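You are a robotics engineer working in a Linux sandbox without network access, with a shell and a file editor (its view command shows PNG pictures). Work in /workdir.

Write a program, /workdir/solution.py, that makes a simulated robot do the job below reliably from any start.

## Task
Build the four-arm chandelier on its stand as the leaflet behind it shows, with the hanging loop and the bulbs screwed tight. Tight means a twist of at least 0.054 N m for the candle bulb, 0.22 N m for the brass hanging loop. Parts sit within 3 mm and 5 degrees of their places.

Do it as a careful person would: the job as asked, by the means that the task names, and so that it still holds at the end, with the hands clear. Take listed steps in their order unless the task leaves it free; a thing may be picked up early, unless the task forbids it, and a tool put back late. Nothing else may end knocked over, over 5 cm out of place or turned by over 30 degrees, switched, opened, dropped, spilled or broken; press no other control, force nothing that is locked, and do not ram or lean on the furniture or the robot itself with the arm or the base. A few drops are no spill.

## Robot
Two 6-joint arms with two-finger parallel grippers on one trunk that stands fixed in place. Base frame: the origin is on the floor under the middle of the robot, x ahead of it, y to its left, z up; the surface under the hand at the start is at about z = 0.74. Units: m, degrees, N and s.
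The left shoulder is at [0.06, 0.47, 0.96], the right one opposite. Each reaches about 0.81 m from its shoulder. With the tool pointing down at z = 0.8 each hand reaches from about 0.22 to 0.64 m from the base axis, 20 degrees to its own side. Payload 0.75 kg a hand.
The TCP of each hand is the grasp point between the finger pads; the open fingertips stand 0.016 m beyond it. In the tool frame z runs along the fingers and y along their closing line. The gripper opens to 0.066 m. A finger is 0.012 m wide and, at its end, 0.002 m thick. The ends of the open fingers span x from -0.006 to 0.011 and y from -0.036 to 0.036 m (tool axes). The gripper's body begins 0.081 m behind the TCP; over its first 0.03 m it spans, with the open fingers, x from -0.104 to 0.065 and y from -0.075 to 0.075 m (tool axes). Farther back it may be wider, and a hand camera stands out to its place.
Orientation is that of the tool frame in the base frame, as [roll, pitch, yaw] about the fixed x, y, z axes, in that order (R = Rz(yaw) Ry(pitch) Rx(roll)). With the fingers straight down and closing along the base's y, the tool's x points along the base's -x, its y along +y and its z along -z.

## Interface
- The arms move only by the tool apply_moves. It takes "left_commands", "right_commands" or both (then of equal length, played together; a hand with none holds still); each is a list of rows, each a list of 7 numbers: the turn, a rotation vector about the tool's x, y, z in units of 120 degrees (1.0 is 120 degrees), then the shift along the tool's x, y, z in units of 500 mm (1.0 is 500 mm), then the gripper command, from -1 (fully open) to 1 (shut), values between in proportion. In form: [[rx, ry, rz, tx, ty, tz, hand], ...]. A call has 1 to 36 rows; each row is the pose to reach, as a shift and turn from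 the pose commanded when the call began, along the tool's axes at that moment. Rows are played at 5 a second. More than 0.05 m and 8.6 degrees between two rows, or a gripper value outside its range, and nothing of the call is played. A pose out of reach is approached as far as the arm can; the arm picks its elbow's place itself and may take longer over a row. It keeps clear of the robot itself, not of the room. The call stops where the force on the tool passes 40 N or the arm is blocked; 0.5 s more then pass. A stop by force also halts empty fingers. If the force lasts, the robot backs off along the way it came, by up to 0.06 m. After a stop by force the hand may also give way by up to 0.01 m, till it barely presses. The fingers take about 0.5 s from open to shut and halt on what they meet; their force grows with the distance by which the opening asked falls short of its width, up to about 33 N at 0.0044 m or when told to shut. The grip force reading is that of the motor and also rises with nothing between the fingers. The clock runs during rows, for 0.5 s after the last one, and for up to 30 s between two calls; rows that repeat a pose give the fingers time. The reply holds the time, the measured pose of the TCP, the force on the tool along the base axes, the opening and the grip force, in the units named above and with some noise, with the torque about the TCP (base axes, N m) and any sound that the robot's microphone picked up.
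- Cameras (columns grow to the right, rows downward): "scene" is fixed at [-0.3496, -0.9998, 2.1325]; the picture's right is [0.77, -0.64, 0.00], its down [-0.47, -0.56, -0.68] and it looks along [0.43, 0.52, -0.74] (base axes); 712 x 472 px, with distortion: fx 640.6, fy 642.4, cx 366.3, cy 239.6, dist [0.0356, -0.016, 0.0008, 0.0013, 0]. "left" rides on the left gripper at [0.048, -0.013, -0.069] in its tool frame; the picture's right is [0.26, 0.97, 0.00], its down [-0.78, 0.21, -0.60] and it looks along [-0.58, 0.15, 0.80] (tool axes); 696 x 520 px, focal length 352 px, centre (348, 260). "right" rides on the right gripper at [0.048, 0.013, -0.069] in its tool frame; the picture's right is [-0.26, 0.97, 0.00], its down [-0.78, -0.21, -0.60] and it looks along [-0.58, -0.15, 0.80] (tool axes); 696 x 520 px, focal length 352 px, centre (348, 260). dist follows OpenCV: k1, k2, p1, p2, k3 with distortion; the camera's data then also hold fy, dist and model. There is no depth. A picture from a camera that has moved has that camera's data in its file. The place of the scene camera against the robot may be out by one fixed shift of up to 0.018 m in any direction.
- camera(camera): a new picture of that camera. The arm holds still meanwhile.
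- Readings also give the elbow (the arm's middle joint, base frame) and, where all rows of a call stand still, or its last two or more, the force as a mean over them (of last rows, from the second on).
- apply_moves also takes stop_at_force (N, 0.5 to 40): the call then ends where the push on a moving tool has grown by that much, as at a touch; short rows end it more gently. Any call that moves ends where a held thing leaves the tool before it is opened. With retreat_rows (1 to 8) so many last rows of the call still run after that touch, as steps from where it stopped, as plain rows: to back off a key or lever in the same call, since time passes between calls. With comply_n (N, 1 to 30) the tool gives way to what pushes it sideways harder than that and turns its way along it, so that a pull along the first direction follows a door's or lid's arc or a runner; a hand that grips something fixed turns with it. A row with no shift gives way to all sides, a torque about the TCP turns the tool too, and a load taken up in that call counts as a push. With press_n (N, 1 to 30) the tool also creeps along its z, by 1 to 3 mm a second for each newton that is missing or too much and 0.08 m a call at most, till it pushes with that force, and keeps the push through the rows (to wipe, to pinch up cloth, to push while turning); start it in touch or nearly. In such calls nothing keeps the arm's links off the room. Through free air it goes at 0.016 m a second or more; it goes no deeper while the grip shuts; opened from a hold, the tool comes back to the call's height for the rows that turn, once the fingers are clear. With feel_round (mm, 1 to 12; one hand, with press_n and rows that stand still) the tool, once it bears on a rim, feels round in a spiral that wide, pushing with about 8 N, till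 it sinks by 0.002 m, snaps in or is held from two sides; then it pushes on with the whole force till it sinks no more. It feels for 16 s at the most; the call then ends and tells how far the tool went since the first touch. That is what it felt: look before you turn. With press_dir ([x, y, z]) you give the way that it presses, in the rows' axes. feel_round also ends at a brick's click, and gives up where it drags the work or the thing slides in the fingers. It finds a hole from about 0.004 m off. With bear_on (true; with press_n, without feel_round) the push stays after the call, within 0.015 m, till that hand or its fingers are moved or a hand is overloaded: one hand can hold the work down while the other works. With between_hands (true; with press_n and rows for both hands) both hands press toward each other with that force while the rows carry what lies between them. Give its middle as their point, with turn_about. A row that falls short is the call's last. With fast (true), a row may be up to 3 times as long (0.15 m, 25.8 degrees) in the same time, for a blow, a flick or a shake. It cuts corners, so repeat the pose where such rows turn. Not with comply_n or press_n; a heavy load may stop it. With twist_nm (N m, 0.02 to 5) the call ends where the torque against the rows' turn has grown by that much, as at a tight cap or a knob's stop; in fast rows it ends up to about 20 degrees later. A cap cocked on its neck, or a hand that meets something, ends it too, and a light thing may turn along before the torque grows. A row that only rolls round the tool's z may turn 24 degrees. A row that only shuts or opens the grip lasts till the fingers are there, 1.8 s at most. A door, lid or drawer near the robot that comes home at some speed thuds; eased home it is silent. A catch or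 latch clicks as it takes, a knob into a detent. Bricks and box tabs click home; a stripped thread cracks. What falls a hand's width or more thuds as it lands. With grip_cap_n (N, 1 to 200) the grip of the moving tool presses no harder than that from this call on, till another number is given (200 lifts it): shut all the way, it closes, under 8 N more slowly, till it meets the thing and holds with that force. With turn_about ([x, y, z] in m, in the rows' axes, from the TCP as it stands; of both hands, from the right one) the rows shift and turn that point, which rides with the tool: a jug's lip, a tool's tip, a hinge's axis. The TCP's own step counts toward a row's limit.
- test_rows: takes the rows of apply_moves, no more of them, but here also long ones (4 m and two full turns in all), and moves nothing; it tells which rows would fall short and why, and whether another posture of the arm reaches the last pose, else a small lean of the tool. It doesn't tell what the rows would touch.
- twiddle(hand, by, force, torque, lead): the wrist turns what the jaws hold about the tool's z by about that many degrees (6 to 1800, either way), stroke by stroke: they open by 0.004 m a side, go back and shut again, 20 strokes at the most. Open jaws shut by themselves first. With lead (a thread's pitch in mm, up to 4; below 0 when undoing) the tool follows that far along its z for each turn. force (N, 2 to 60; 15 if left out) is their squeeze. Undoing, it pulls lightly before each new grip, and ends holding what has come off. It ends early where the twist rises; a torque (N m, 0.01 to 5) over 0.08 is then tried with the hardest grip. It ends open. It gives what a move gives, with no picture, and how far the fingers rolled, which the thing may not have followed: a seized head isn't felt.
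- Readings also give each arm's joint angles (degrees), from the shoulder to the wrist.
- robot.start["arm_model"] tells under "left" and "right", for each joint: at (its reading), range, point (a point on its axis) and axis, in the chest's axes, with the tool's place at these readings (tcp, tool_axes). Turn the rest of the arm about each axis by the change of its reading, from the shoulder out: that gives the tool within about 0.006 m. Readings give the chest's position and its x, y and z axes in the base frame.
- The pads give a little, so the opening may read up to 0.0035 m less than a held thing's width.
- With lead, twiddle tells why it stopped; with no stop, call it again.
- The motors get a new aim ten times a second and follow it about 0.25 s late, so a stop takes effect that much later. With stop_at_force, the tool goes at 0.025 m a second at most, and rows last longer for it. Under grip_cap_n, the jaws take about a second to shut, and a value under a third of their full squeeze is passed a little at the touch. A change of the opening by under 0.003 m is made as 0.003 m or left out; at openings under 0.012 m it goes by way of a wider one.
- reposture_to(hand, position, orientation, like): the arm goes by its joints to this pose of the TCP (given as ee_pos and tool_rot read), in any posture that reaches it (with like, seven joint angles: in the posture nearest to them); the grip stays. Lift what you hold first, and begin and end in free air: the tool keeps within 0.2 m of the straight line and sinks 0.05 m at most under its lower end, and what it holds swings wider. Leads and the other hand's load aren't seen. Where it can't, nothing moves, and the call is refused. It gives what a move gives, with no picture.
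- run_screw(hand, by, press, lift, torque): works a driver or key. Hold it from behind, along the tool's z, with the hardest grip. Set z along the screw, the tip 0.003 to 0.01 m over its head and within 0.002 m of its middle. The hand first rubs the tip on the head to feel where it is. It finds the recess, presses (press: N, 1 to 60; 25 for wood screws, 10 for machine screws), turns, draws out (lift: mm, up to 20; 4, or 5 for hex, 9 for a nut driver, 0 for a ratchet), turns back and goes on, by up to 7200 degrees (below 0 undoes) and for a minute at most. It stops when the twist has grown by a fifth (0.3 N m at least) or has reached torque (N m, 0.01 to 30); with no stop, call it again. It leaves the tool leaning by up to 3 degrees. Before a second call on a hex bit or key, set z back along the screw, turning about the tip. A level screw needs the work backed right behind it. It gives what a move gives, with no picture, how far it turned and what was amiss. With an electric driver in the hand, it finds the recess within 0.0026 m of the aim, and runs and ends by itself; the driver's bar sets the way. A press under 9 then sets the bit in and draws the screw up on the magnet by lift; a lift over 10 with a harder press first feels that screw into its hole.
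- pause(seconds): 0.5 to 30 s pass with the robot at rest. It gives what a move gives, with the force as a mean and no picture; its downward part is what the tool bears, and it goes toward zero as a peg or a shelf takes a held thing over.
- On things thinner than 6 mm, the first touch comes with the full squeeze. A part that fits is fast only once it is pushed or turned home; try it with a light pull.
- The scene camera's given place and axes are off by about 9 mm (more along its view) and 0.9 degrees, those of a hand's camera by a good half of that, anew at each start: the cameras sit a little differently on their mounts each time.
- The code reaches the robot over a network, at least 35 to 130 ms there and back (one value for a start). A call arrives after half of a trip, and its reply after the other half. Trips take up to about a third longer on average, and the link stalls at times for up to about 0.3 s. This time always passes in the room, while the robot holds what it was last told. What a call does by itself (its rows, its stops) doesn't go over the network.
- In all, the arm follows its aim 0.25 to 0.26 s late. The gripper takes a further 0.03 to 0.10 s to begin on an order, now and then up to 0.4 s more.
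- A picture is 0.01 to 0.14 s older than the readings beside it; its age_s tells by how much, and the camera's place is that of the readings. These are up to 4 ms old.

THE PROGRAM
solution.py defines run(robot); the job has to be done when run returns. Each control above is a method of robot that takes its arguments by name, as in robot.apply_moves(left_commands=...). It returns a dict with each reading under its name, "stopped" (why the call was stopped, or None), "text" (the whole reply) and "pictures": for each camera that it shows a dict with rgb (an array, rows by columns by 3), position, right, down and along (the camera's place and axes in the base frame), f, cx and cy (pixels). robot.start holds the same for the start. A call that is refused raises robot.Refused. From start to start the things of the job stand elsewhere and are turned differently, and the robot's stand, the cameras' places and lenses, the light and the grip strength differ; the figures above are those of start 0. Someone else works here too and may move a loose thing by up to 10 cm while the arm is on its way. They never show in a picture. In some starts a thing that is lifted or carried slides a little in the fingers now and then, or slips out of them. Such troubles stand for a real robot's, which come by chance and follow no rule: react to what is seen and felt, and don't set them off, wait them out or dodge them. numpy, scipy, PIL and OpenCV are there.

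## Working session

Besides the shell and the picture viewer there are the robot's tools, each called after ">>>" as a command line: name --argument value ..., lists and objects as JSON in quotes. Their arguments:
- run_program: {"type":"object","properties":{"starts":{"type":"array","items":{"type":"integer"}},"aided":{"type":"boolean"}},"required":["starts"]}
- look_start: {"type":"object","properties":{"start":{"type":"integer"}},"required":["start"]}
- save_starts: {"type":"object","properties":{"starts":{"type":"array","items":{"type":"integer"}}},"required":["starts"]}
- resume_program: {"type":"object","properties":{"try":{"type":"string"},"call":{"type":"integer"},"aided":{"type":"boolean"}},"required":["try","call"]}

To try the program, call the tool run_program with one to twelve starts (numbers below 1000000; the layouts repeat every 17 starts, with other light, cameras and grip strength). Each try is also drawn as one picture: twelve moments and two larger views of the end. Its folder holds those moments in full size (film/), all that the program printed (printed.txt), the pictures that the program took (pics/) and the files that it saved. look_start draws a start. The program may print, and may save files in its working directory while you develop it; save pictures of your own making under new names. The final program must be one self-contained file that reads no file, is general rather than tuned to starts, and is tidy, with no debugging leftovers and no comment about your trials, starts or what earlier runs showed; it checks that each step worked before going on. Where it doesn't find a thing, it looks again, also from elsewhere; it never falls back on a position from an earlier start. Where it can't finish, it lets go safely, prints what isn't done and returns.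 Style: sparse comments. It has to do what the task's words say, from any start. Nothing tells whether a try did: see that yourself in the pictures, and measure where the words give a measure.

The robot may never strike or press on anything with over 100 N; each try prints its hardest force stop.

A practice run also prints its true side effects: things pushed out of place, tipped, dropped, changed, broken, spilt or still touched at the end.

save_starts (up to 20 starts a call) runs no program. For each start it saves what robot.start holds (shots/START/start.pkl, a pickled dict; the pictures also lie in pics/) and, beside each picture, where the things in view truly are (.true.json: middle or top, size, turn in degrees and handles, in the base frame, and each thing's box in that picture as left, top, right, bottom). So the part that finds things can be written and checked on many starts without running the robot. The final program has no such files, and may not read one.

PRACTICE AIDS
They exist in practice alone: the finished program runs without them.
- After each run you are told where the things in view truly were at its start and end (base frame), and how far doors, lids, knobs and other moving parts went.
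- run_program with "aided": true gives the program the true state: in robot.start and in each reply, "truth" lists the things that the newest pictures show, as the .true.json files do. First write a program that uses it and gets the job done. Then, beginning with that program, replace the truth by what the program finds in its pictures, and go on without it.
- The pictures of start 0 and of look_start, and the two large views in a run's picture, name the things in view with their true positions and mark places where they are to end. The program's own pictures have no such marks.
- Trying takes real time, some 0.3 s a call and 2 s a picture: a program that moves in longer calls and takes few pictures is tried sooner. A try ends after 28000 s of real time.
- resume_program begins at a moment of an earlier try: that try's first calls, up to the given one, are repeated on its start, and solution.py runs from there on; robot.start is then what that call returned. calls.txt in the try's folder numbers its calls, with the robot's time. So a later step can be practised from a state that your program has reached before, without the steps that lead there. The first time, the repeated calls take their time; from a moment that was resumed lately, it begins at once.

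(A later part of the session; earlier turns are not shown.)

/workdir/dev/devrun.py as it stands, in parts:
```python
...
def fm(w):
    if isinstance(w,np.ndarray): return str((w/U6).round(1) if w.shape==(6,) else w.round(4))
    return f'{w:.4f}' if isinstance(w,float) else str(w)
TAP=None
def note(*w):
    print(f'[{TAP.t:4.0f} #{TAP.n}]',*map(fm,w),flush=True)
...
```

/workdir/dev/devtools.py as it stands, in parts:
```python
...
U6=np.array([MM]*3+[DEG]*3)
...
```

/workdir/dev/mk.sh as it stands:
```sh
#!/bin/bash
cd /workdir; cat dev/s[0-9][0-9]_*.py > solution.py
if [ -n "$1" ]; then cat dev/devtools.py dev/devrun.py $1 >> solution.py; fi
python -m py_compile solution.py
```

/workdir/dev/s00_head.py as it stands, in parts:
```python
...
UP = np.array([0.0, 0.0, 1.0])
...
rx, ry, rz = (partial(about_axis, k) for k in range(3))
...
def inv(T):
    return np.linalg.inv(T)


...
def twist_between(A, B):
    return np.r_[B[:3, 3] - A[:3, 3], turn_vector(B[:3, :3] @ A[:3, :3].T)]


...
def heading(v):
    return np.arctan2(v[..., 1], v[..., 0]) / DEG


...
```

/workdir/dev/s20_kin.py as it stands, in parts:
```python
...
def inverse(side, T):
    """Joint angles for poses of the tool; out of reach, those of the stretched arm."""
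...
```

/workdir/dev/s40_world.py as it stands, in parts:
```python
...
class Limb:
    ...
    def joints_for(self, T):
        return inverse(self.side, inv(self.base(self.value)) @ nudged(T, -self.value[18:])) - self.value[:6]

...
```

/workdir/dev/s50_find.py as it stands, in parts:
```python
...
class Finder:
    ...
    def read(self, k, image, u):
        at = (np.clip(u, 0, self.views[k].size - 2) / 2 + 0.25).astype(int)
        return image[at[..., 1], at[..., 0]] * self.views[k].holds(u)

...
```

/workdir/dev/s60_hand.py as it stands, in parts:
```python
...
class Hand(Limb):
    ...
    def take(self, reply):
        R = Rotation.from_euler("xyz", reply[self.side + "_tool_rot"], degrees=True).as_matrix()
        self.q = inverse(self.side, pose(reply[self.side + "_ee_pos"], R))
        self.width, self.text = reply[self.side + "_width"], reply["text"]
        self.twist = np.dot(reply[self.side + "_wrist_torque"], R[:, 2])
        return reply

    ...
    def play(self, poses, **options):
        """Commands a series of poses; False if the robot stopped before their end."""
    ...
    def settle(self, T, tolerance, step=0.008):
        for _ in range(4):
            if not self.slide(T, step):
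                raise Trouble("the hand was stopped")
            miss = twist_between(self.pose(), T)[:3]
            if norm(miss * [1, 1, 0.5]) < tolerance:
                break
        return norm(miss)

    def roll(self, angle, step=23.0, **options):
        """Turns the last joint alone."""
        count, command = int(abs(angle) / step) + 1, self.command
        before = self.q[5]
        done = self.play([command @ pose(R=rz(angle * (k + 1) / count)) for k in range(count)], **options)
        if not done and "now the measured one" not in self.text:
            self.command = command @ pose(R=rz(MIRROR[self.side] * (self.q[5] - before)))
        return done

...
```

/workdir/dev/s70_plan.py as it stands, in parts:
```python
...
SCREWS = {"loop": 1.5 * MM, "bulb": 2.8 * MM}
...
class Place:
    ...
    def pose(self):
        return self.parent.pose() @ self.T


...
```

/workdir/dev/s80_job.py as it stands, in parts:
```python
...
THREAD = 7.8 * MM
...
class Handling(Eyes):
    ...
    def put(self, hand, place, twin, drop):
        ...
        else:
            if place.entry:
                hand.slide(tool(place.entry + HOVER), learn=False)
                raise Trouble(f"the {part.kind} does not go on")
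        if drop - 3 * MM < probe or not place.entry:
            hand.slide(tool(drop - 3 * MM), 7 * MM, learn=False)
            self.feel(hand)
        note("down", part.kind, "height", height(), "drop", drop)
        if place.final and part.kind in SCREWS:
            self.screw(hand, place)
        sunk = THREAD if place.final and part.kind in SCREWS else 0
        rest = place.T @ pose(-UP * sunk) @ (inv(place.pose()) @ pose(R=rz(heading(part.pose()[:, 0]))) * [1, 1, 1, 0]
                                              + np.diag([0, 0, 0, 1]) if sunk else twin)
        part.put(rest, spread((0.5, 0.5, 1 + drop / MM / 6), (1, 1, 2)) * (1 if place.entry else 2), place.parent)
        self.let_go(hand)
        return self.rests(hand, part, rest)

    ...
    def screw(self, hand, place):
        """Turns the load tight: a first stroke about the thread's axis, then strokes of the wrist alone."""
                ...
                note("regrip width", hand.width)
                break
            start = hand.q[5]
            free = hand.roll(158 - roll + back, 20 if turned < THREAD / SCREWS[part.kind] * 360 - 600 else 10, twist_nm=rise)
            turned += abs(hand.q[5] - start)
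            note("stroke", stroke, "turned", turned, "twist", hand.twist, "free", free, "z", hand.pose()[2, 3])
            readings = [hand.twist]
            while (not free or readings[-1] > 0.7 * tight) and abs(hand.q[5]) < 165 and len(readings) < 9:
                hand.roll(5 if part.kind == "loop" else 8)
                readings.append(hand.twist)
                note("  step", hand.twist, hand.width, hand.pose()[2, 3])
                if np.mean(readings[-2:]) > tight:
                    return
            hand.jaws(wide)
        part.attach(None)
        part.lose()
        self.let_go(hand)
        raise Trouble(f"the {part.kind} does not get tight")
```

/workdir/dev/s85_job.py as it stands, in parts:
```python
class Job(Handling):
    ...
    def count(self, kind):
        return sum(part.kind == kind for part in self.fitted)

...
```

```bash
cd /workdir; grep -v "   look" runs/022_start0/printed.txt | cut -c1-200 | head -150; du -sh runs/022_start0
```

```text
[  45 #28] found body [ 0.363 -0.018  0.752] lean 0.3000 yaw 16 score 0.6000
[  45 #28] found arm [0.479 0.303 0.753] lean 1.6000 yaw -90 score 0.7600
[  45 #28] found arm [0.404 0.303 0.753] lean 1.4000 yaw -90 score 0.7200
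[  45 #28] found arm [0.329 0.303 0.753] lean 1.0000 yaw -90 score 0.7000
[  45 #28] found arm [0.553 0.302 0.752] lean 0.2000 yaw -90 score 0.6900
[  45 #28] found plate [0.328 0.128 0.752] lean 0.4000 yaw -3 score 0.8500
[  45 #28] found baluster [0.403 0.128 0.751] lean 1.0000 yaw 0 score 0.6000
[  45 #28] found bead [ 0.438 -0.174  0.752] lean 0.4000 yaw -13 score 0.8000
[  45 #28] found loop [0.553 0.127 0.751] lean 0.4000 yaw 89 score 0.6400
[  45 #28] found pan [ 0.553 -0.027  0.75 ] lean 0.6000 yaw -8 score 0.8100
[  45 #28] found pan [ 0.401 -0.243  0.751] lean 0.7000 yaw -8 score 0.8000
[  45 #28] found pan [ 0.477 -0.243  0.751] lean 0.8000 yaw 6 score 0.7800
[  45 #28] found pan [ 0.296 -0.26   0.752] lean 0.5000 yaw -2 score 0.7600
[  45 #28] found sleeve [ 0.425 -0.473  0.74 ] lean 0.8000 yaw 2 score 0.7700
[  45 #28] found sleeve [ 0.585 -0.326  0.75 ] lean 0.5000 yaw 0 score 0.7700
[  45 #28] found sleeve [ 0.578 -0.469  0.738] lean 0.4000 yaw 1 score 0.7600
[  45 #28] found sleeve [ 0.443 -0.3    0.751] lean 0.3000 yaw 1 score 0.7400
[  45 #28] found bulb [ 0.326 -0.393  0.753] lean 0.7000 yaw -14 score 0.8400
[  45 #28] found bulb [ 0.475 -0.394  0.751] lean 1.0000 yaw 11 score 0.8300
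[  45 #28] found bulb [ 0.401 -0.393  0.752] lean 1.0000 yaw 3 score 0.8200
[  45 #28] found bulb [ 0.551 -0.394  0.751] lean 0.6000 yaw 7 score 0.7900
[  45 #28] CHECKPOINT body
[  45 #28] berth [ 0.352 -0.147  0.752] from [ 0.363 -0.018  0.752] cost 2.0559
[  45 #28] plan bead right cost 3.1509 take 0.0000 grip 6 put
[  80 #30] grasp bead support 0.6501 moved [ 0.2 -0.4  0.1  0.3  0.1 -0.1]
[  86 #35] shut 0.0002 width 0.0326 for 0.0337
[  88 #37] watch bead 0.9328 [ 0.8  0.2 -0.9  0.4 -1.   0.7]
[  88 #37] deliver bead right 3.1522 put
[  91 #39] watch bead 0.9573 [ 0.1  0.  -0.1  0.1  0.1 -0.1]
[  93 #40] down bead height -0.0011 drop 0
[  96 #43] rests bead 0 0.9467 [-0.8 -0.6  2.2  0.2  0.6  0. ]
[  96 #43] plan pan right cost 3.2646 take 0.0002 grip 4 put
[  99 #45] grasp pan support 0.7492 moved [ 0.3  0.5 -0.1 -0.  -0.   0. ]
[ 103 #47] shut 0.0005 width 0.0527 for 0.0540
[ 105 #49] watch pan 0.7739 [-0.7 -0.2  1.7 -0.1 -0.4 -0.3]
[ 105 #49] deliver pan right 3.2674 put
[ 112 #51] watch pan 0.7314 [ 0.2 -0.  -0.2 -0.   0.3 -0.3]
[ 114 #52] down pan height -0.0016 drop 0
[ 117 #55] rests pan 0 0.7193 [ 0.1  0.1 -1.  -0.5  1.  -0. ]
[ 117 #55] drag 0.0599 right 14.6873 turn -13.1212 yaw to be 2.8883
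[ 123 #57] grasp body support 0.9034 moved [ 0.3 -0.   0.  -0.  -0.   0.4]
[ 130 #62] shut 0.0043 width 0.0095 for 0.0098
[ 135 #63] lag [ 0.001 -0.007 -0.   ]
[ 153 #72] found body [ 0.354 -0.142  0.752] lean 0.4000 yaw 18 score 0.6900
[ 153 #72] CHECKPOINT room
[ 153 #72] room pan inf 0.0250
[ 153 #72] plan pan right cost 3.3968 take 0.0713 grip 5 put
[ 160 #74] grasp pan support 0.7840 moved [ 0.4  0.4 -0.   0.1  0.  -0.1]
[ 167 #79] shut 0.0006 width 0.0531 for 0.0540
[ 168 #81] watch pan 0.7810 [ 0.2 -0.4  0.6  0.4  0.3 -0.4]
[ 168 #81] deliver pan right 3.3282 put
[ 174 #83] watch pan 0.7810 [ 0.   0.  -0.   0.1 -0.1  0.2]
[ 176 #84] down pan height -0.0018 drop 0
[ 179 #87] rests pan 0 0.7975 [ 0.3 -0.2 -0.6  1.3  1.3  0. ]
[ 179 #87] room pan 0.3309 0.0250
[ 179 #87] room sleeve 0.2469 0.0250
[ 179 #87] room pan 1.2477 0.0250
[ 179 #87] room bead 0.0001 0.0250
[ 179 #87] CHECKPOINT mount arm 0
[ 179 #87] plan arm left cost 0.0004 take 0.0004 grip 19 fit
[ 186 #90] grasp arm support 0.6965 moved [-0.1  0.1  0.   0.1  0.1 -0.1]
[ 190 #93] shut 0.0006 width 0.0178 for 0.0184
[ 192 #95] watch arm 0.7467 [ 0.5 -0.1 -0.8  0.2  0.1  0.3]
[ 192 #95] CHECKPOINT mount arm 0
[ 192 #95] deliver arm left 0.0001 fit
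[ 198 #97] watch arm 0.7406 [-0.1  0.1 -0.2 -0.1 -0.1  0.1]
[ 200 #99] watch arm 0.7430 [-0.  -0.  -0.2 -0.   0.   0. ]
[ 203 #101] probe arm 0 miss 0.0004 depth 0.0129
[ 204 #102] down arm height -0.0021 drop 0
[ 207 #105] rests arm 0 0.7723 [ 0.1  0.3  0.1 -0.8 -0.1 -0.1]
[ 207 #105] CHECKPOINT mount arm 1
[ 207 #105] plan arm left cost 1.5929 take 0.5768 grip 17 fit
[ 214 #107] grasp arm support 0.8925 moved [-0.3 -0.2  0.1  0.   0.  -0.4]
[ 218 #110] shut 0.0009 width 0.0178 for 0.0184
[ 220 #112] watch arm 0.8456 [ 0.2  0.5 -0.7 -0.5 -0.2  0.4]
[ 220 #112] CHECKPOINT mount arm 1
[ 220 #112] deliver arm left 1.0344 fit
[ 226 #114] watch arm 0.7844 [ 0.3 -0.1 -0.1 -0.   0.  -0.1]
[ 228 #116] watch arm 0.8097 [ 0.1 -0.   0.   0.   0.1 -0. ]
[ 234 #121] probe arm 0 miss 0.0040 depth 0.0111
[ 235 #122] down arm height 0.0006 drop 0
[ 238 #125] rests arm 0 0.5967 [-0.2  0.2 -0.  -0.7 -1.2  0.2]
[ 238 #125] CHECKPOINT mount arm 2
[ 238 #125] plan arm left cost 2.9877 take 0.9877 grip 101 meet
[ 245 #127] grasp arm support 0.8051 moved [ 0.9  1.4  0.   0.   0.  -0.3]
[ 252 #132] shut 0.0006 width 0.0070 for 0.0076
[ 253 #134] watch arm 0.8348 [ 0.8  0.3 -0.1 -0.5 -1.  -0.3]
[ 253 #134] CHECKPOINT mount arm 2
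[ 253 #134] deliver arm left 2.0000 meet
[ 253 #134] meet 0.3349 [0.386 0.069 0.832] 0.4842
[ 257 #136] watch arm 0.7561 [ 0.1 -0.3 -0.5  0.1 -0.2  0.3]
[ 257 #136] plan arm right cost 0.0010 take 0.0010 grip 19 fit
[ 261 #138] grasp arm support 0.7523 moved [ 0.1  0.2  1.3 -1.3 -0.2 -0.4]
[ 268 #143] shut 0.0015 width 0.0178 for 0.0184
[ 275 #147] watch arm 0.8494 [-0.9  0.   1.2 -0.1 -0.4  0.1]
[ 275 #147] CHECKPOINT mount arm 2
[ 275 #147] deliver arm right 0.0002 fit
[ 280 #149] watch arm 0.8035 [-0.   0.1  0.  -0.1  0.1  0.1]
[ 284 #154] watch arm 0.8273 [-0.   0.   0.1 -0.   0.   0. ]
[ 290 #158] probe arm 0 miss 0.0003 depth 0.0087
[ 291 #159] down arm height 0.0012 drop 0
[ 294 #162] rests arm 0 0.8581 [-0.2 -0.1 -0.5  0.   1.  -0.1]
[ 294 #162] CHECKPOINT mount arm 3
[ 294 #162] plan arm left cost 2.9890 take 0.9890 grip 80 meet
[ 303 #165] grasp arm support 0.6963 moved [-0.6 -0.9  0.   0.  -0.1 -0.3]
[ 310 #170] shut 0.0008 width 0.0070 for 0.0076
[ 311 #172] watch arm 0.7952 [-2.   0.7  1.5 -0.3 -1.6  0.7]
[ 311 #172] CHECKPOINT mount arm 3
[ 311 #172] deliver arm left 2.0000 meet
[ 311 #172] meet 0.3070 [0.454 0.015 0.81 ] 4.5222
[ 316 #174] watch arm 0.8221 [ 0.  -0.1 -0.3 -0.  -0.3 -0.2]
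[ 316 #174] plan arm right cost 0.0170 take 0.0170 grip 19 fit
[ 320 #176] grasp arm support 0.7126 moved [ 0.2  0.9 -2.5  0.8 -0.7 -0.1]
[ 329 #183] shut 0.0009 width 0.0178 for 0.0184
[ 336 #187] watch arm 0.8173 [-0.5  0.   1.1 -0.1 -0.   0.1]
[ 336 #187] CHECKPOINT mount arm 3
[ 336 #187] deliver arm right 0.0000 fit
[ 340 #189] watch arm 0.8107 [-0.1  0.  -0.1 -0.   0.1  0.2]
[ 342 #191] watch arm 0.8070 [-0.   0.  -0.1 -0.   0.1  0. ]
[ 348 #196] probe arm 0 miss 0.0010 depth 0.0114
[ 350 #197] down arm height -0.0019 drop 0
[ 353 #200] rests arm 0 0.8190 [-0.1 -0.1 -0.3  0.5  0.2 -0. ]
[ 353 #200] CHECKPOINT mount plate 0
[ 353 #200] plan plate right cost 0.6979 take 0.2535 grip 1 fit
[ 358 #202] grasp plate support 0.9564 moved [ 0.2 -0.3  0.   0.  -0.   0. ]
[ 364 #207] shut 0.0020 width 0.0513 for 0.0528
[ 366 #209] watch plate 0.7555 [ 1.3 -0.2  0.2  0.1 -0.8 -0. ]
[ 366 #209] CHECKPOINT mount plate 0
[ 366 #209] deliver plate right 0.7807 fit
[ 372 #211] watch plate 0.8759 [ 0.2  0.1 -0.3 -0.1  0.5  0.4]
[ 376 #216] watch plate 0.8745 [ 0.1  0.  -0.2 -0.   0.1  0.1]
[ 382 #221] probe plate 0 miss 0.0006 depth 0.0125
[ 385 #222] down plate height 0.0087 drop 0.0120
[ 388 #225] rests plate 0 0.9160 [-0.2  0.1  1.   0.3  0.3 -0. ]
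[ 388 #225] CHECKPOINT mount baluster 0
[ 388 #225] plan baluster left cost 1.5932 take 0.5497 grip 14 fit
[ 399 #228] grasp baluster support 0.8674 moved [-1.1  0.3  0.   0.   0.   0. ]
[ 403 #231] shut 0.0007 width 0.0455 for 0.0458
[ 405 #233] watch baluster 0.7135 [-0.4 -0.3 -0.5  0.2 -0.4  0. ]
[ 405 #233] CHECKPOINT mount baluster 0
[ 405 #233] deliver baluster left 1.0192 fit
[ 410 #235] watch baluster 0.6926 [-0.1  0.  -0.2 -0.  -0.1 -0. ]
[ 412 #237] watch baluster 0.6822 [-0.1  0.  -0.  -0.  -0.1 -0. ]
[ 418 #242] probe baluster 0 miss 0.0015 depth 0.0127
[ 421 #243] down baluster height 0.0005 drop 0
[ 424 #246] rests baluster 0 0.6704 [ 0.1  0.3  1.3  0.2 -0.7 -0. ]
[ 424 #246] CHECKPOINT mount bead 0
[ 424 #246] plan bead right cost 0.0001 take 0.0001 grip 6 fit
[ 435 #249] grasp bead support 0.9410 moved [-2.9  1.4  0.  -0.2 -0.4  0.5]
[ 443 #256] shut 0.0004 width 0.0326 for 0.0337
106M	runs/022_start0
```

View /workdir/runs/022_start0/film.png

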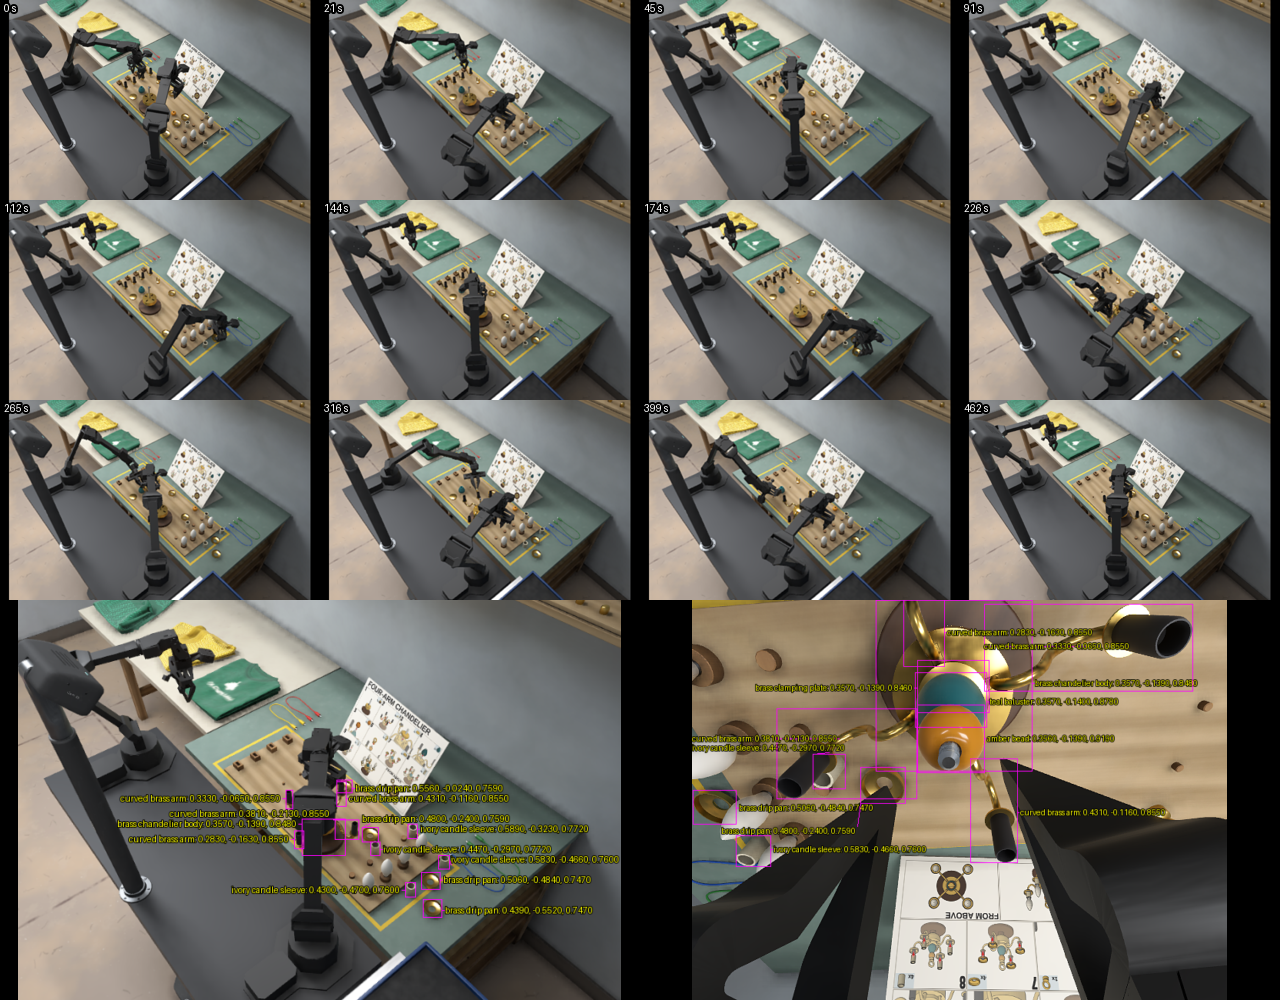

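```bash
cd /workdir; grep -l "M \[" runs/0*/printed.txt; for r in 018 019 020; do echo == $r; grep -n "M \[" runs/${r}_start0/printed.txt | tail -14 | cut -c1-190; done; tail -30 runs/020_start0/solution.py
```

```text
runs/012_start0/printed.txt
runs/013_start0/printed.txt
runs/014_start0/printed.txt
runs/015_start0/printed.txt
runs/017_start0/printed.txt
runs/019_start0/printed.txt
runs/020_start0/printed.txt
== 018
== 019
21:in -0.08 p [319.6   2.5 883.3] err [ 0.2 -0.6  0.  -0.2 -0.1  0.1] F [1.5, -3.1, 5.3] M [0.34, 0.23, 0.0] w 0.0517 32.4  
24:rel p [319.6   4.5 981.7] err None F [-12.5, 24.1, -9.0] M [-0.3, -0.21, 0.02] w 0.0655 0.1  
27:at p [408.  127.8 776.1] err [ 0.5  0.2  0.5 -0.   0.1  0.2] F [-6.4, 8.7, 2.2] M [-0.15, -0.07, -0.01] w 0.0655 0.1  
28:shut p [408.  127.3 776.2] err [ 0.5 -0.3  0.5  0.1 -0.2  0.3] F [-5.4, 6.4, 2.0] M [0.09, 0.2, 0.03] w 0.0459 32.7  
31:up p [407.3 128.8 895.5] err None F [-2.0, 0.4, -9.6] M [-0.2, -0.33, -0.01] w 0.0459 33.0  
37:above p [320.8   2.5 971.1] err [ 0.3  0.1 -0.8  0.3  0.   0. ] F [11.6, -22.0, 2.3] M [0.19, 0.07, 0.03] w 0.0459 32.7  
38:in -0.09 p [319.6   2.8 879.3] err [-0.7  0.5 -0.6  0.3  0.2 -0. ] F [2.8, -4.1, 5.7] M [0.31, 0.26, 0.01] w 0.0459 32.6  
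41:rel p [320.    4.3 969.2] err None F [-3.9, 7.9, -8.4] M [-0.27, -0.2, 0.01] w 0.0599 0.1  
44:at p [ 443.3 -169.2  773.4] err [-0.5  0.6  0.3 -0.  -0.  -0.1] F [4.4, 3.3, 0.5] M [-0.03, -0.06, 0.02] w 0.0661 0.0  
45:shut p [ 443.2 -169.4  773.3] err [-0.5  0.4  0.1 -0.1 -0.1 -0.1] F [1.3, 1.5, 0.6] M [0.1, -0.06, 0.0] w 0.0331 32.6  
48:up p [ 442.5 -170.   891. ] err None F [1.9, -0.1, -9.0] M [0.19, -0.26, 0.0] w 0.0331 33.3  
54:above p [320.8  10.1 969.5] err [-0.2 -0.4  0.8 -0.2 -0.1 -0.2] F [-1.3, -5.4, -8.5] M [0.3, -0.07, 0.01] w 0.0329 33.1  
55:in -0.044 p [319.9  10.1 927.1] err [-0.9 -0.4  4.3  0.1  0.1  0.1] F [0.3, 3.3, 7.8] M [-0.4, 0.05, 0.02] w 0.0329 33.2  
58:rel p [320.   10.3 983.6] err None F [-14.2, -25.3, -7.5] M [0.34, -0.06, 0.02] w 0.047 0.0  
== 020
2:at p [556.1 129.6 796.7] err [ 1.  -0.5  1.8  0.1 -0.2 -0. ] F [-7.2, 4.5, -5.7] M [-0.24, -0.29, 0.01] w 0.0299 0.1  
3:shut p [556.2 129.1 797.8] err [ 1.1 -0.9  2.9 -0.2 -0.2 -0.1] F [15.2, -11.1, -0.6] M [0.2, 0.1, 0.02] w 0.0049 32.8  
6:up p [515.5 160.4 914.6] err None F [22.9, -18.0, 0.0] M [-0.08, -0.3, 0.03] w 0.0049 33.1  
12:above p [317.3   5.4 992.2] err [-0.3 -0.  -0.4 -0.1 -0.   0. ] F [13.2, -24.6, 7.2] M [0.27, 0.19, 0.02] w 0.0049 33.1  
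13:in -0.002 p [317.4   5.9 985.3] err [-0.2  0.5 -3.2  0.2  0.2  0.1] F [0.2, -1.6, -2.9] M [-0.28, -0.31, 0.04] w 0.0049 33.0  
14:in -0.005 p [317.6   6.1 985.7] err [-0.   0.7  0.2  0.3  0.1  0.1] F [-0.2, -1.1, -6.6] M [-0.04, 0.02, -0.06] w 0.0049 33.2  
15:in -0.008 p [317.5   5.7 985.4] err [-0.1  0.3  2.8  0.   0.   0. ] F [12.8, -23.5, 5.8] M [0.39, 0.27, 0.01] w 0.0049 33.2  
16:in -0.011 p [317.5   5.6 985.2] err [-0.1  0.2  5.7 -0.6 -0.3  0.1] F [12.2, -22.7, 10.3] M [0.33, 0.28, 0.01] w 0.0049 33.2  
    h.slide(h.pose());h.jaws(.04);arm.attach(b);W.belief.blur(arm.ids,spread(2,2));h.slide(shifted(h.pose(),[0,0,.06]),.02);print(fmt(shot(W,h,tag+'i')),show(arm))
    h.slide(shifted(h.pose(),[0,0,.06]),.02)
def run(robot):
    robot=Tap(robot);W,H=restore(robot,'/workdir/runs/019_start0/cp_look.pkl');b=W.body
    try:
        for k,z in(('plate',.0877),('baluster',.0997),('bead',.1517)): kind(W,k)[0].put(pose([0,0,z]),spread(.4,.5),b)
        h=H['left'];t=kind(W,'loop')[0]
        G=lambda:t.pose()@pose([0,0,.043],DOWN)
        goto(h,shifted(G(),[0,0,.05]));h.jaws(.03);print(fmt(shot(W,h,'a')));g=G();settle(h,g);rep(h,'at',g);shot(W,h,'b');grab(W,h,t);v0=t.value;rep(h,'shut',g);print(fmt(shot(W,h,'c')),show(t,v0))
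        h.slide(shifted(g,[0,0,.03]),.004);h.slide(shifted(g,[-.04,.03,.12]),.01);W.belief.blur(t.ids,spread(.5,2));print(fmt(shot(W,h,'d')),show(t,v0));rep(h,'up')
        top=lambda:b.pose()@pose([0,0,.194])
        s=seat_fn(h,t,top,-100);put(W,h,t,s,v0,'L',(-.002,-.005,-.008,-.011),.02)
        checkpoint(robot,(W,H),'on')
        def spin(d,dz=0,**kw):
            n=int(abs(d)/10)+1;C=h.command
            return h.play([C@pose([0,0,dz*(k+1)/n],rz(d*(k+1)/n)) for k in range(n)]+[C@pose([0,0,dz],rz(d))],**kw)
        def pr(tag): print(tag,'q5 %.1f lag %.2f'%(h.q[5],inverse('left',h.command)[5]-h.q[5]),(h.pose()[:3,3]*1000).round(1),'Mz',h.reply['left_wrist_torque'][2],'w',h.width,h.reply['stopped'] or '',h.reply.get('sound') or '')
        for stroke in range(12):
            tight=False
            while h.q[5]>-140 and not tight:
                spin(20,.0001);pr(stroke);tight=abs(h.reply['left_wrist_torque'][2])>.17
            if tight: break
            h.jaws(.055);shot(W,h,f's{stroke}');spin(-180);h.jaws(0)
        checkpoint(robot,(W,H),'tight')
        for i in range(12):
            spin(3);pr('fin')
            if i%3==2: tru(robot,'body')
        h.jaws(.055);h.slide(shifted(h.pose(),[0,0,.02]));shot(W,h,'z')
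    except Exception: traceback.print_exc(file=sys.stdout)
    robot.save()
```

```bash
cd /workdir; grep "Mz" runs/020_start0/printed.txt | tail -28 | cut -c1-150; grep "Mz" runs/01[5-8]_start0/printed.txt | tail -32 | cut -c1-150
```

```text
9 q5 -19.9 lag -0.35 [318.    6.8 979. ] Mz 0.05 w 0.0045  
9 q5 -39.7 lag -0.56 [318.    6.8 978.9] Mz 0.03 w 0.0045  
9 q5 -59.8 lag -0.42 [318.1   6.7 978.8] Mz 0.07 w 0.0045  
9 q5 -79.9 lag -0.39 [318.2   6.6 978.7] Mz 0.1 w 0.0045  
9 q5 -100.0 lag -0.27 [318.3   6.5 978.5] Mz 0.06 w 0.0045  
9 q5 -119.7 lag -0.57 [318.3   6.6 978.4] Mz 0.04 w 0.0045  
9 q5 -139.9 lag -0.38 [318.1   6.6 978.3] Mz 0.08 w 0.0045  
9 q5 -159.7 lag -0.50 [318.2   6.6 978.1] Mz 0.08 w 0.0045  
10 q5 0.0 lag -0.28 [317.6   7.  978.6] Mz 0.08 w 0.0047  
10 q5 -20.0 lag -0.24 [317.8   7.  978.5] Mz 0.08 w 0.0047  
10 q5 -39.8 lag -0.44 [317.8   7.1 978.4] Mz 0.09 w 0.0047  
10 q5 -59.9 lag -0.33 [318.    7.  978.3] Mz 0.07 w 0.0047  
10 q5 -80.0 lag -0.27 [318.3   6.8 978.5] Mz 0.05 w 0.0047  
10 q5 -100.0 lag -0.25 [318.4   6.6 978.3] Mz 0.09 w 0.0047  
10 q5 -119.7 lag -0.55 [318.4   6.5 978.1] Mz 0.1 w 0.0047  
10 q5 -139.2 lag -1.03 [317.8   6.2 978. ] Mz 0.2 w 0.0047  
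fin q5 -142.1 lag -1.15 [317.7   6.3 978. ] Mz 0.21 w 0.0047  
fin q5 -145.2 lag -1.04 [317.7   6.3 978. ] Mz 0.26 w 0.0047  
fin q5 -148.1 lag -1.13 [317.9   6.2 977.9] Mz 0.29 w 0.0047  
fin q5 -151.1 lag -1.13 [317.8   6.3 977.9] Mz 0.3 w 0.0047  
fin q5 -153.7 lag -1.53 [317.9   6.2 977.8] Mz 0.35 w 0.0047  
fin q5 -156.4 lag -1.81 [317.8   6.4 977.9] Mz 0.41 w 0.0047  
fin q5 -159.4 lag -1.81 [317.9   6.3 977.8] Mz 0.47 w 0.0047  
fin q5 -162.1 lag -2.13 [317.7   6.4 977.9] Mz 0.52 w 0.0047  
fin q5 -164.9 lag -2.34 [317.9   6.3 977.8] Mz 0.57 w 0.0047  
fin q5 -167.9 lag -2.34 [317.8   6.4 977.8] Mz 0.58 w 0.0049  
fin q5 -170.5 lag -2.74 [317.8   6.4 977.8] Mz 0.72 w 0.0049  
fin q5 -172.4 lag -3.86 [317.8   6.4 977.7] Mz 0.74 w 0.0049  
runs/018_start0/printed.txt:cmd -89.7 q5 -89.6 p [0.1996, -0.0323, 0.9388] Mz 0.0 Fz 0.1 w 0.0329 16.2  []
runs/018_start0/printed.txt:cmd -59.7 q5 -59.9 p [0.1999, -0.0324, 0.9385] Mz 0.08 Fz 4.7 w 0.0329 15.1  []
runs/018_start0/printed.txt:cmd -29.7 q5 -30.1 p [0.2003, -0.0334, 0.9381] Mz 0.06 Fz 0.1 w 0.0329 16.1  []
runs/018_start0/printed.txt:cmd 0.3 q5 0.1 p [0.2005, -0.0334, 0.9379] Mz 0.02 Fz 1.6 w 0.0329 16.2  []
runs/018_start0/printed.txt:cmd 30.3 q5 30.2 p [0.2006, -0.0332, 0.9377] Mz 0.01 Fz 1.8 w 0.0329 15.7  []
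runs/018_start0/printed.txt:cmd 60.3 q5 60.2 p [0.2009, -0.0329, 0.9375] Mz 0.06 Fz 2.0 w 0.0329 16.1  []
runs/018_start0/printed.txt:cmd 90.3 q5 90.0 p [0.2009, -0.033, 0.9374] Mz 0.02 Fz 0.8 w 0.0329 15.7  []
runs/018_start0/printed.txt:cmd 120.3 q5 120.0 p [0.2008, -0.0331, 0.9373] Mz 0.07 Fz 1.8 w 0.0329 15.9  []
runs/018_start0/printed.txt:cmd 150.3 q5 149.8 p [0.2004, -0.0331, 0.9372] Mz 0.07 Fz -0.6 w 0.0329 16.1  []
runs/018_start0/printed.txt:regrip q5 -149.7 p [0.1997, -0.0336, 0.9371] Mz 0.04 Fz -0.3 w 0.0331 12.5  []
runs/018_start0/printed.txt:cmd -119.7 q5 -120.0 p [0.1996, -0.0328, 0.9369] Mz 0.02 Fz 4.5 w 0.0331 12.5  []
runs/018_start0/printed.txt:cmd -89.7 q5 -90.1 p [0.1998, -0.0328, 0.9368] Mz 0.08 Fz -0.5 w 0.0331 12.6  []
runs/018_start0/printed.txt:cmd -59.7 q5 -59.9 p [0.2006, -0.0331, 0.9364] Mz 0.07 Fz -0.1 w 0.0331 12.2  []
runs/018_start0/printed.txt:cmd -29.7 q5 -30.0 p [0.2009, -0.0332, 0.9362] Mz 0.01 Fz 0.5 w 0.0331 12.0  []
runs/018_start0/printed.txt:cmd 0.3 q5 0.1 p [0.2012, -0.0331, 0.9363] Mz 0.06 Fz -0.5 w 0.0331 13.3  []
runs/018_start0/printed.txt:cmd 30.3 q5 30.0 p [0.2016, -0.033, 0.9362] Mz 0.03 Fz 0.2 w 0.0331 12.4  []
runs/018_start0/printed.txt:cmd 60.3 q5 60.0 p [0.2017, -0.0334, 0.936] Mz 0.01 Fz 0.7 w 0.0331 12.6  []
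runs/018_start0/printed.txt:cmd 90.3 q5 90.1 p [0.2016, -0.0335, 0.9359] Mz 0.01 Fz 0.9 w 0.0331 13.1  []
runs/018_start0/printed.txt:cmd 120.3 q5 120.2 p [0.2014, -0.0338, 0.9359] Mz 0.02 Fz 0.1 w 0.0331 12.2  []
runs/018_start0/printed.txt:cmd 150.3 q5 150.2 p [0.2005, -0.0332, 0.9355] Mz 0.04 Fz 0.9 w 0.0331 12.1  []
runs/018_start0/printed.txt:regrip q5 -149.6 p [0.2001, -0.033, 0.9354] Mz 0.01 Fz 0.1 w 0.0329 16.4  []
runs/018_start0/printed.txt:cmd -119.7 q5 -119.8 p [0.2002, -0.0335, 0.9354] Mz 0.0 Fz 1.1 w 0.0329 15.6  []
runs/018_start0/printed.txt:cmd -89.7 q5 -89.8 p [0.2005, -0.0335, 0.9352] Mz 0.06 Fz -0.1 w 0.0329 16.6  []
runs/018_start0/printed.txt:cmd -59.7 q5 -59.8 p [0.2007, -0.0337, 0.935] Mz 0.02 Fz 0.1 w 0.0329 16.7  []
runs/018_start0/printed.txt:cmd -29.7 q5 -30.0 p [0.2009, -0.0337, 0.9347] Mz 0.04 Fz 0.2 w 0.0329 15.9  []
runs/018_start0/printed.txt:cmd 0.3 q5 0.1 p [0.2011, -0.0338, 0.9346] Mz 0.05 Fz -0.4 w 0.0329 15.9  []
runs/018_start0/printed.txt:cmd 30.3 q5 30.0 p [0.2013, -0.0333, 0.9344] Mz 0.04 Fz 0.7 w 0.0329 16.6  []
runs/018_start0/printed.txt:cmd 60.3 q5 60.2 p [0.2015, -0.0336, 0.9343] Mz 0.03 Fz 0.2 w 0.0329 16.0  []
runs/018_start0/printed.txt:cmd 90.3 q5 89.7 p [0.2014, -0.0335, 0.9343] Mz 0.16 Fz -0.9 w 0.0329 16.2  []
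runs/018_start0/printed.txt:cmd 120.3 q5 119.1 p [0.1965, -0.0313, 0.9343] Mz 0.28 Fz -0.4 w 0.0328 12.6  []
runs/018_start0/printed.txt:cmd 150.3 q5 149.8 p [0.1966, -0.0308, 0.9345] Mz 0.1 Fz 0.0 w 0.0248 11.8  []
runs/018_start0/printed.txt:regrip q5 -149.6 p [0.2012, -0.0343, 0.9341] Mz 0.05 Fz 1.5 w 0.0331 13.1  []
```

```bash
cd /workdir; python - <<'EOF'
import re
def sub(f,a,b):
    s=open(f).read();assert s.count(a)==1,(f,a,s.count(a));open(f,'w').write(s.replace(a,b))
sub('dev/s60_hand.py','self.twist = np.dot(','self.twist = -np.dot(')
sub('dev/s60_hand.py','''            miss = twist_between(self.pose(), T)[:3]
''','''            miss = twist_between(self.pose(), T)[:3]
            note("     settle", miss * 1000, "q", self.joints_for(T) - self.q + 0j)
''')
sub('dev/s60_hand.py','''    def roll(self, angle, step=23.0, **options):''','''    def roll(self, angle, step=23.0, rest=0, **options):''')
sub('dev/s60_hand.py','''        done = self.play([command @ pose(R=rz(angle * (k + 1) / count)) for k in range(count)], **options)''',
'''        done = self.play([command @ pose(R=rz(angle * min((k + 1) / count, 1))) for k in range(count + rest)], **options)''')
sub('dev/s80_job.py','hand.roll(5 if part.kind == "loop" else 8)','hand.roll(5 if part.kind == "loop" else 8, rest=3)')
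sub('dev/s80_job.py','''note("  step", hand.twist, hand.width, hand.pose()[2, 3])''','''note("  step", hand.twist, "lag", inverse(hand.side, hand.command)[5] - hand.q[5], "q5", hand.q[5], hand.width, hand.pose()[:3, 3])''')
sub('dev/s80_job.py','''        sunk = THREAD if place.final and part.kind in SCREWS else 0
        rest = place.T @ pose(-UP * sunk) @ (inv(place.pose()) @ pose(R=rz(heading(part.pose()[:, 0]))) * [1, 1, 1, 0]
                                              + np.diag([0, 0, 0, 1]) if sunk else twin)
''','')
sub('dev/s80_job.py','''        if place.final and part.kind in SCREWS:
            self.screw(hand, place)
''','''        rest = place.T @ twin
        if place.final and part.kind in SCREWS:
            self.screw(hand, place)
            rest = place.T @ pose(-UP * THREAD, rz(heading(place.pose()[:3, :3].T @ hand.pose()[:3, 0])))
''')
sub('dev/devrun.py',"return str((w/U6).round(1) if w.shape==(6,) else w.round(4))","return str(w.real.round(2) if w.dtype==complex else (w/U6).round(1) if w.shape==(6,) else w.round(4))")
EOF
cat > tmp/e.py <<'EOF'
STOP_AFTER=lambda j,k:TAP.n>900
EOF
dev/mk.sh tmp/e.py
```

```text
(no output)
```

>>> run_program --starts '[1,2,3,4,5,6,7,8,10,11,12,16]' --aided true

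```text
start 1: the program ran to its end; ended at 347 s after 138 calls; force stops 4, the hardest at 49 N; side effects: none; picture: runs/023_start1/film.png
truly, at the start (base frame, m): brass chandelier body middle [0.495, -0.105, 0.848], turned -90.0 degrees; curved brass arm middle [0.331, 0.207, 0.793], turned -90.0 degrees; brass drip pan middle [0.324, -0.135, 0.759], turned -108.0 degrees; ivory candle sleeve middle [0.364, -0.384, 0.772], turned 65.0 degrees; curved brass arm middle [0.406, 0.207, 0.793], turned -90.0 degrees; brass drip pan middle [0.378, -0.232, 0.759], turned -30.0 degrees; ivory candle sleeve middle [0.59, -0.376, 0.772], turned -71.0 degrees; curved brass arm middle [0.488, 0.191, 0.793], turned 83.0 degrees; brass drip pan middle [0.48, -0.29, 0.759], turned -90.0 degrees; ivory candle sleeve middle [0.48, -0.37, 0.772], turned -90.0 degrees; curved brass arm middle [0.554, 0.207, 0.793], turned -90.0 degrees; brass drip pan middle [0.558, -0.25, 0.759], turned 16.0 degrees; ivory candle sleeve middle [0.423, -0.517, 0.76], turned -96.0 degrees; brass clamping plate middle [0.33, 0.08, 0.758], turned -90.0 degrees; teal baluster middle [0.303, -0.012, 0.778], turned -64.0 degrees; amber bead middle [0.48, 0.08, 0.767], turned -90.0 degrees
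truly, at the end (base frame, m): brass chandelier body middle [0.495, -0.104, 0.848], turned -84.0 degrees; curved brass arm middle [0.333, 0.207, 0.793], turned -90.0 degrees; brass drip pan middle [0.505, -0.535, 0.747], turned 2.0 degrees; ivory candle sleeve middle [0.365, -0.384, 0.772], turned 65.0 degrees; curved brass arm middle [0.408, 0.207, 0.793], turned -90.0 degrees; brass drip pan middle [0.373, -0.268, 0.759], turned 43.0 degrees; ivory candle sleeve middle [0.591, -0.376, 0.772], turned -71.0 degrees; curved brass arm middle [0.449, 0.193, 0.768], turned 80.0 degrees; brass drip pan middle [0.481, -0.29, 0.759], turned -90.0 degrees; ivory candle sleeve middle [0.481, -0.37, 0.772], turned -90.0 degrees; curved brass arm middle [0.554, 0.207, 0.793], turned -90.0 degrees; brass drip pan middle [0.559, -0.25, 0.759], turned 16.0 degrees; ivory candle sleeve middle [0.423, -0.517, 0.76], turned -96.0 degrees; brass clamping plate middle [0.331, 0.08, 0.758], turned -90.0 degrees; teal baluster middle [0.304, -0.012, 0.778], turned -64.0 degrees; amber bead middle [0.481, 0.08, 0.767], turned -90.0 degrees
 right 14.3969 put
[ 320 #126] STOP apply_moves {} stopped in row 27 (right hand): the force on the tool passed its limit at 46 N (the readings are from after the stop); the commanded pose is now the measured one | t: 319.5 left_ee_pos: [0.2479, 0.4204, 1.0573] left_tool_rot: [177.8, 1.3, 164.9] left_ft_force: [-0.2, -0.2, -0.5] left_wrist_torque: [0.03, 0.02, 0.04] left_width: 0.0661 left_grip_force: 0.0 left_joint angles: [17.1, -32.3, 0.0
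Trying again: the hand was stopped on its way.
[ 320 #126] deliver pan right 14.0205 put
[ 323 #128] STOP apply_moves {} stopped in row 6 (right hand): the force on the tool passed its limit at 40 N (the readings are from after the stop); the commanded pose is now the measured one | t: 323.0 left_ee_pos: [0.2479, 0.4204, 1.0573] left_tool_rot: [177.8, 1.3, 164.9] left_ft_force: [0.7, 0.2, 0.3] left_wrist_torque: [-0.03, -0.03, -0.01] left_width: 0.0661 left_grip_force: 0.0 left_joint angles: [17.1, -32.2, 0.0
Trying again: the hand was stopped on its way.
[ 323 #128] deliver pan right 14.0226 put
[ 326 #130] STOP apply_moves {} stopped in row 5 (right hand): the force on the tool passed its limit at 40 N (the readings are from after the stop); the commanded pose is now the measured one | t: 326.4 left_ee_pos: [0.2479, 0.4204, 1.0573] left_tool_rot: [177.8, 1.3, 164.9] left_ft_force: [0.2, 0.4, -1.0] left_wrist_torque: [0.01, -0.05, 0.01] left_width: 0.0661 left_grip_force: 0.1 left_joint angles: [17.1, -32.2, 0.0,
Trying again: the hand was stopped on its way.
[ 326 #130] drag 0.0608 right 14.7966 turn 39.2911 yaw to be 90.2191
[ 333 #133]    look 133 right tra0.95 bod0.08 bea0.33 pan0.63 pan0.41
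[ 333 #133] grasp body support 0.0842 moved [ 0. -0.  0.  0. -0. -0.]
Trying again: the body is not where it was.
Giving up: the body cannot be brought within reach.
[ 333 #133] CHECKPOINT end
[ 333 #133] deliver pan right 14.2397 put
[ 340 #134] STOP apply_moves {} stopped in row 17 (right hand): the force on the tool passed its limit at 49 N (the readings are from after the stop); the commanded pose is now the measured one | t: 339.6 left_ee_pos: [0.2479, 0.4204, 1.0573] left_tool_rot: [177.8, 1.3, 164.9] left_ft_force: [0.5, -0.4, -0.5] left_wrist_torque: [-0.03, -0.03, 0.0] left_width: 0.0661 left_grip_force: 0.0 left_joint angles: [17.1, -32.2, 0.0
While clearing away: the hand was stopped on its way.
Not fitted: 4 x arm, 1 x plate, 1 x baluster, 1 x bead, 1 x loop, 4 x pan, 4 x sleeve, 4 x bulb.
[ 347 #138] cpu 147.1079

start 2: the program ran to its end; ended at 2007 s after 972 calls; force stops 0; side effects: ch bulb1 on the floor; ch bulb2 on the floor; ch pan0 is still touched; picture: runs/023_start2/film.png
truly, at the start (base frame, m): brass chandelier body middle [0.586, -0.065, 0.848], turned -142.0 degrees; curved brass arm middle [0.431, 0.257, 0.793], turned -90.0 degrees; brass drip pan middle [0.391, -0.165, 0.759], turned -151.0 degrees; ivory candle sleeve middle [0.632, -0.342, 0.772], turned 95.0 degrees; curved brass arm middle [0.506, 0.257, 0.793], turned -90.0 degrees; brass drip pan middle [0.394, -0.474, 0.747], turned -56.0 degrees; ivory candle sleeve middle [0.684, -0.476, 0.753], turned -175.0 degrees; curved brass arm middle [0.581, 0.257, 0.793], turned -90.0 degrees; brass drip pan middle [0.58, -0.24, 0.759], turned -90.0 degrees; ivory candle sleeve middle [0.684, -0.321, 0.772], turned -59.0 degrees; curved brass arm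 middle [0.654, 0.257, 0.793], turned -90.0 degrees; brass drip pan middle [0.677, -0.254, 0.759], turned 2.0 degrees; ivory candle sleeve middle [0.598, -0.476, 0.753], turned 0.0 degrees; brass clamping plate middle [0.407, 0.105, 0.758], turned 112.0 degrees; teal baluster middle [0.505, 0.13, 0.778], turned -90.0 degrees; amber bead middle [0.594, 0.107, 0.767], turned -68.0 degrees
truly, at the end (base frame, m): brass chandelier body middle [0.314, -0.329, 0.832], turned -37.0 degrees; curved brass arm middle [0.299, -0.253, 0.833], turned 100.0 degrees; brass drip pan middle [0.201, -0.348, 0.801], turned -19.0 degrees; ivory candle sleeve middle [0.321, -0.447, 0.864], turned 78.0 degrees; curved brass arm middle [0.323, -0.405, 0.842], turned -82.0 degrees; brass drip pan middle [0.419, -0.306, 0.884], turned -16.0 degrees; ivory candle sleeve middle [0.193, -0.348, 0.816], turned -179.0 degrees; curved brass arm middle [0.383, -0.314, 0.865], turned 12.0 degrees; brass drip pan middle [0.326, -0.447, 0.849], turned -103.0 degrees; ivory candle sleeve middle [0.413, -0.306, 0.9], turned 10.0 degrees; curved brass arm middle [0.241, -0.342, 0.811], turned -169.0 degrees; brass drip pan middle [0.288, -0.211, 0.834], turned -78.0 degrees; ivory candle sleeve middle [0.282, -0.211, 0.849], turned 164.0 degrees; brass clamping plate middle [0.315, -0.328, 0.829], turned -80.0 degrees; teal baluster middle [0.304, -0.328, 0.859], turned 4.0 degrees; amber bead middle [0.289, -0.329, 0.897], turned 69.0 degrees
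 arm0.33 pan0.06 pan0.04 sle0.34 bul0.52 fin1.00 fin0.74
[2007 #972]    look 962 right tra0.82 bod0.11 arm0.08 arm0.00 arm0.00 arm0.08 pla0.15 bal0.17 bea0.05 loo0.08 pan0.00 pan0.11 pan0.00 pan0.05 sle0.16 sle0.01 sle0.04 sle0.00 bul0.62 fin0.89 fin0.99
[2007 #972]    look 951 left tra0.76 fin1.00 fin0.97
[2007 #972]    look 964 right tra0.83 bod0.00 arm0.18 arm0.06 pan0.22 pan0.14 pan0.15 sle0.11 sle0.07 fin0.95 fin1.00
[2007 #972]    look 953 left tra0.69 fin0.98 fin0.98
[2007 #972]    look 966 right tra0.85 bul0.19 fin0.99 fin0.95
[2007 #972]    look 955 left tra0.68 fin1.00 fin0.99
[2007 #972]    look 968 right tra0.74 bod0.05 arm0.10 arm0.00 arm0.04 pla0.00 bal0.00 bea0.00 loo0.01 pan0.29 pan0.11 sle0.11 fin0.99 fin0.95
[2007 #972]    look 957 left tra0.75 arm0.08 arm0.00 pan0.22 pan0.01 sle0.01 sle0.01 bul0.57 fin0.99 fin0.99
[2007 #972]    look 970 right tra0.82 bod0.00 arm0.00 arm0.00 bea0.00 loo0.03 pan0.04 pan0.00 sle0.06 sle0.00 bul0.65 fin1.00 fin0.99
[2007 #972]    look 959 left tra0.87 pan0.23 fin1.00 fin0.99
[2007 #972]    look 972 right tra0.65 bod0.04 arm0.15 arm0.00 arm0.13 pan0.25 pan0.15 pan0.01 sle0.17 sle0.00 sle0.16 fin1.00 fin0.98
[2007 #972]    look 949 left tra0.66 bod0.16 arm0.13 arm0.33 pan0.10 pan0.03 sle0.37 bul0.52 fin1.00 fin0.74
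[2007 #972]    look 962 right tra0.82 bod0.11 arm0.08 arm0.00 arm0.00 arm0.05 pla0.15 bal0.18 bea0.05 loo0.08 pan0.00 pan0.12 pan0.00 pan0.03 sle0.16 sle0.01 sle0.04 sle0.00 bul0.62 fin0.89 fin0.99
[2007 #972]    look 951 left tra0.76 fin1.00 fin0.97
[2007 #972]    look 964 right tra0.83 bod0.00 arm0.16 arm0.07 pan0.23 pan0.14 pan0.15 sle0.11 sle0.06 fin0.96 fin1.00
[2007 #972]    look 953 left tra0.69 fin0.98 fin0.98
[2007 #972]    look 966 right tra0.85 bul0.21 fin0.99 fin0.95
[2007 #972]    look 955 left tra0.69 fin1.00 fin0.99
[2007 #972]    look 968 right tra0.73 bod0.05 arm0.09 arm0.00 arm0.03 pla0.00 bal0.00 bea0.00 loo0.00 pan0.30 pan0.13 sle0.12 fin0.99 fin0.95
[2007 #972]    look 957 left tra0.74 arm0.07 arm0.00 pan0.21 pan0.01 sle0.00 sle0.01 bul0.57 fin0.99 fin0.99
[2007 #972]    look 970 right tra0.82 bod0.00 arm0.00 arm0.00 bea0.00 loo0.02 pan0.04 pan0.00 sle0.06 sle0.00 bul0.65 fin1.00 fin0.99
[2007 #972]    look 959 left tra0.87 pan0.24 fin1.00 fin0.99
[2007 #972]    look 972 right tra0.65 bod0.04 arm0.16 arm0.00 arm0.13 pan0.24 pan0.15 pan0.01 sle0.17 sle0.00 sle0.16 fin1.00 fin0.98
[2007 #972] MISSING bulb
[2007 #972] MISSING bulb
[2007 #972] MISSING bulb
[2007 #972] cpu 420.6988

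start 3: the program ran to its end; ended at 712 s after 311 calls; force stops 10, the hardest at 40 N; side effects: none; picture: runs/023_start3/film.png
truly, at the start (base frame, m): brass chandelier body middle [0.495, -0.055, 0.848], turned -90.0 degrees; curved brass arm middle [0.331, 0.257, 0.793], turned -90.0 degrees; brass drip pan middle [0.32, 0.028, 0.759], turned -25.0 degrees; ivory candle sleeve middle [0.356, -0.327, 0.772], turned -151.0 degrees; curved brass arm middle [0.406, 0.257, 0.793], turned -90.0 degrees; brass drip pan middle [0.461, -0.475, 0.747], turned -136.0 degrees; ivory candle sleeve middle [0.463, -0.298, 0.772], turned 97.0 degrees; curved brass arm middle [0.481, 0.257, 0.793], turned -90.0 degrees; brass drip pan middle [0.441, -0.185, 0.759], turned 50.0 degrees; ivory candle sleeve middle [0.304, -0.32, 0.772], turned -130.0 degrees; curved brass arm middle [0.552, 0.259, 0.793], turned -66.0 degrees; brass drip pan middle [0.581, -0.221, 0.759], turned 44.0 degrees; ivory candle sleeve middle [0.665, -0.386, 0.754], turned -130.0 degrees; brass clamping plate middle [0.33, 0.13, 0.758], turned -90.0 degrees; teal baluster middle [0.352, -0.139, 0.778], turned 147.0 degrees; amber bead middle [0.49, 0.076, 0.767], turned -48.0 degrees
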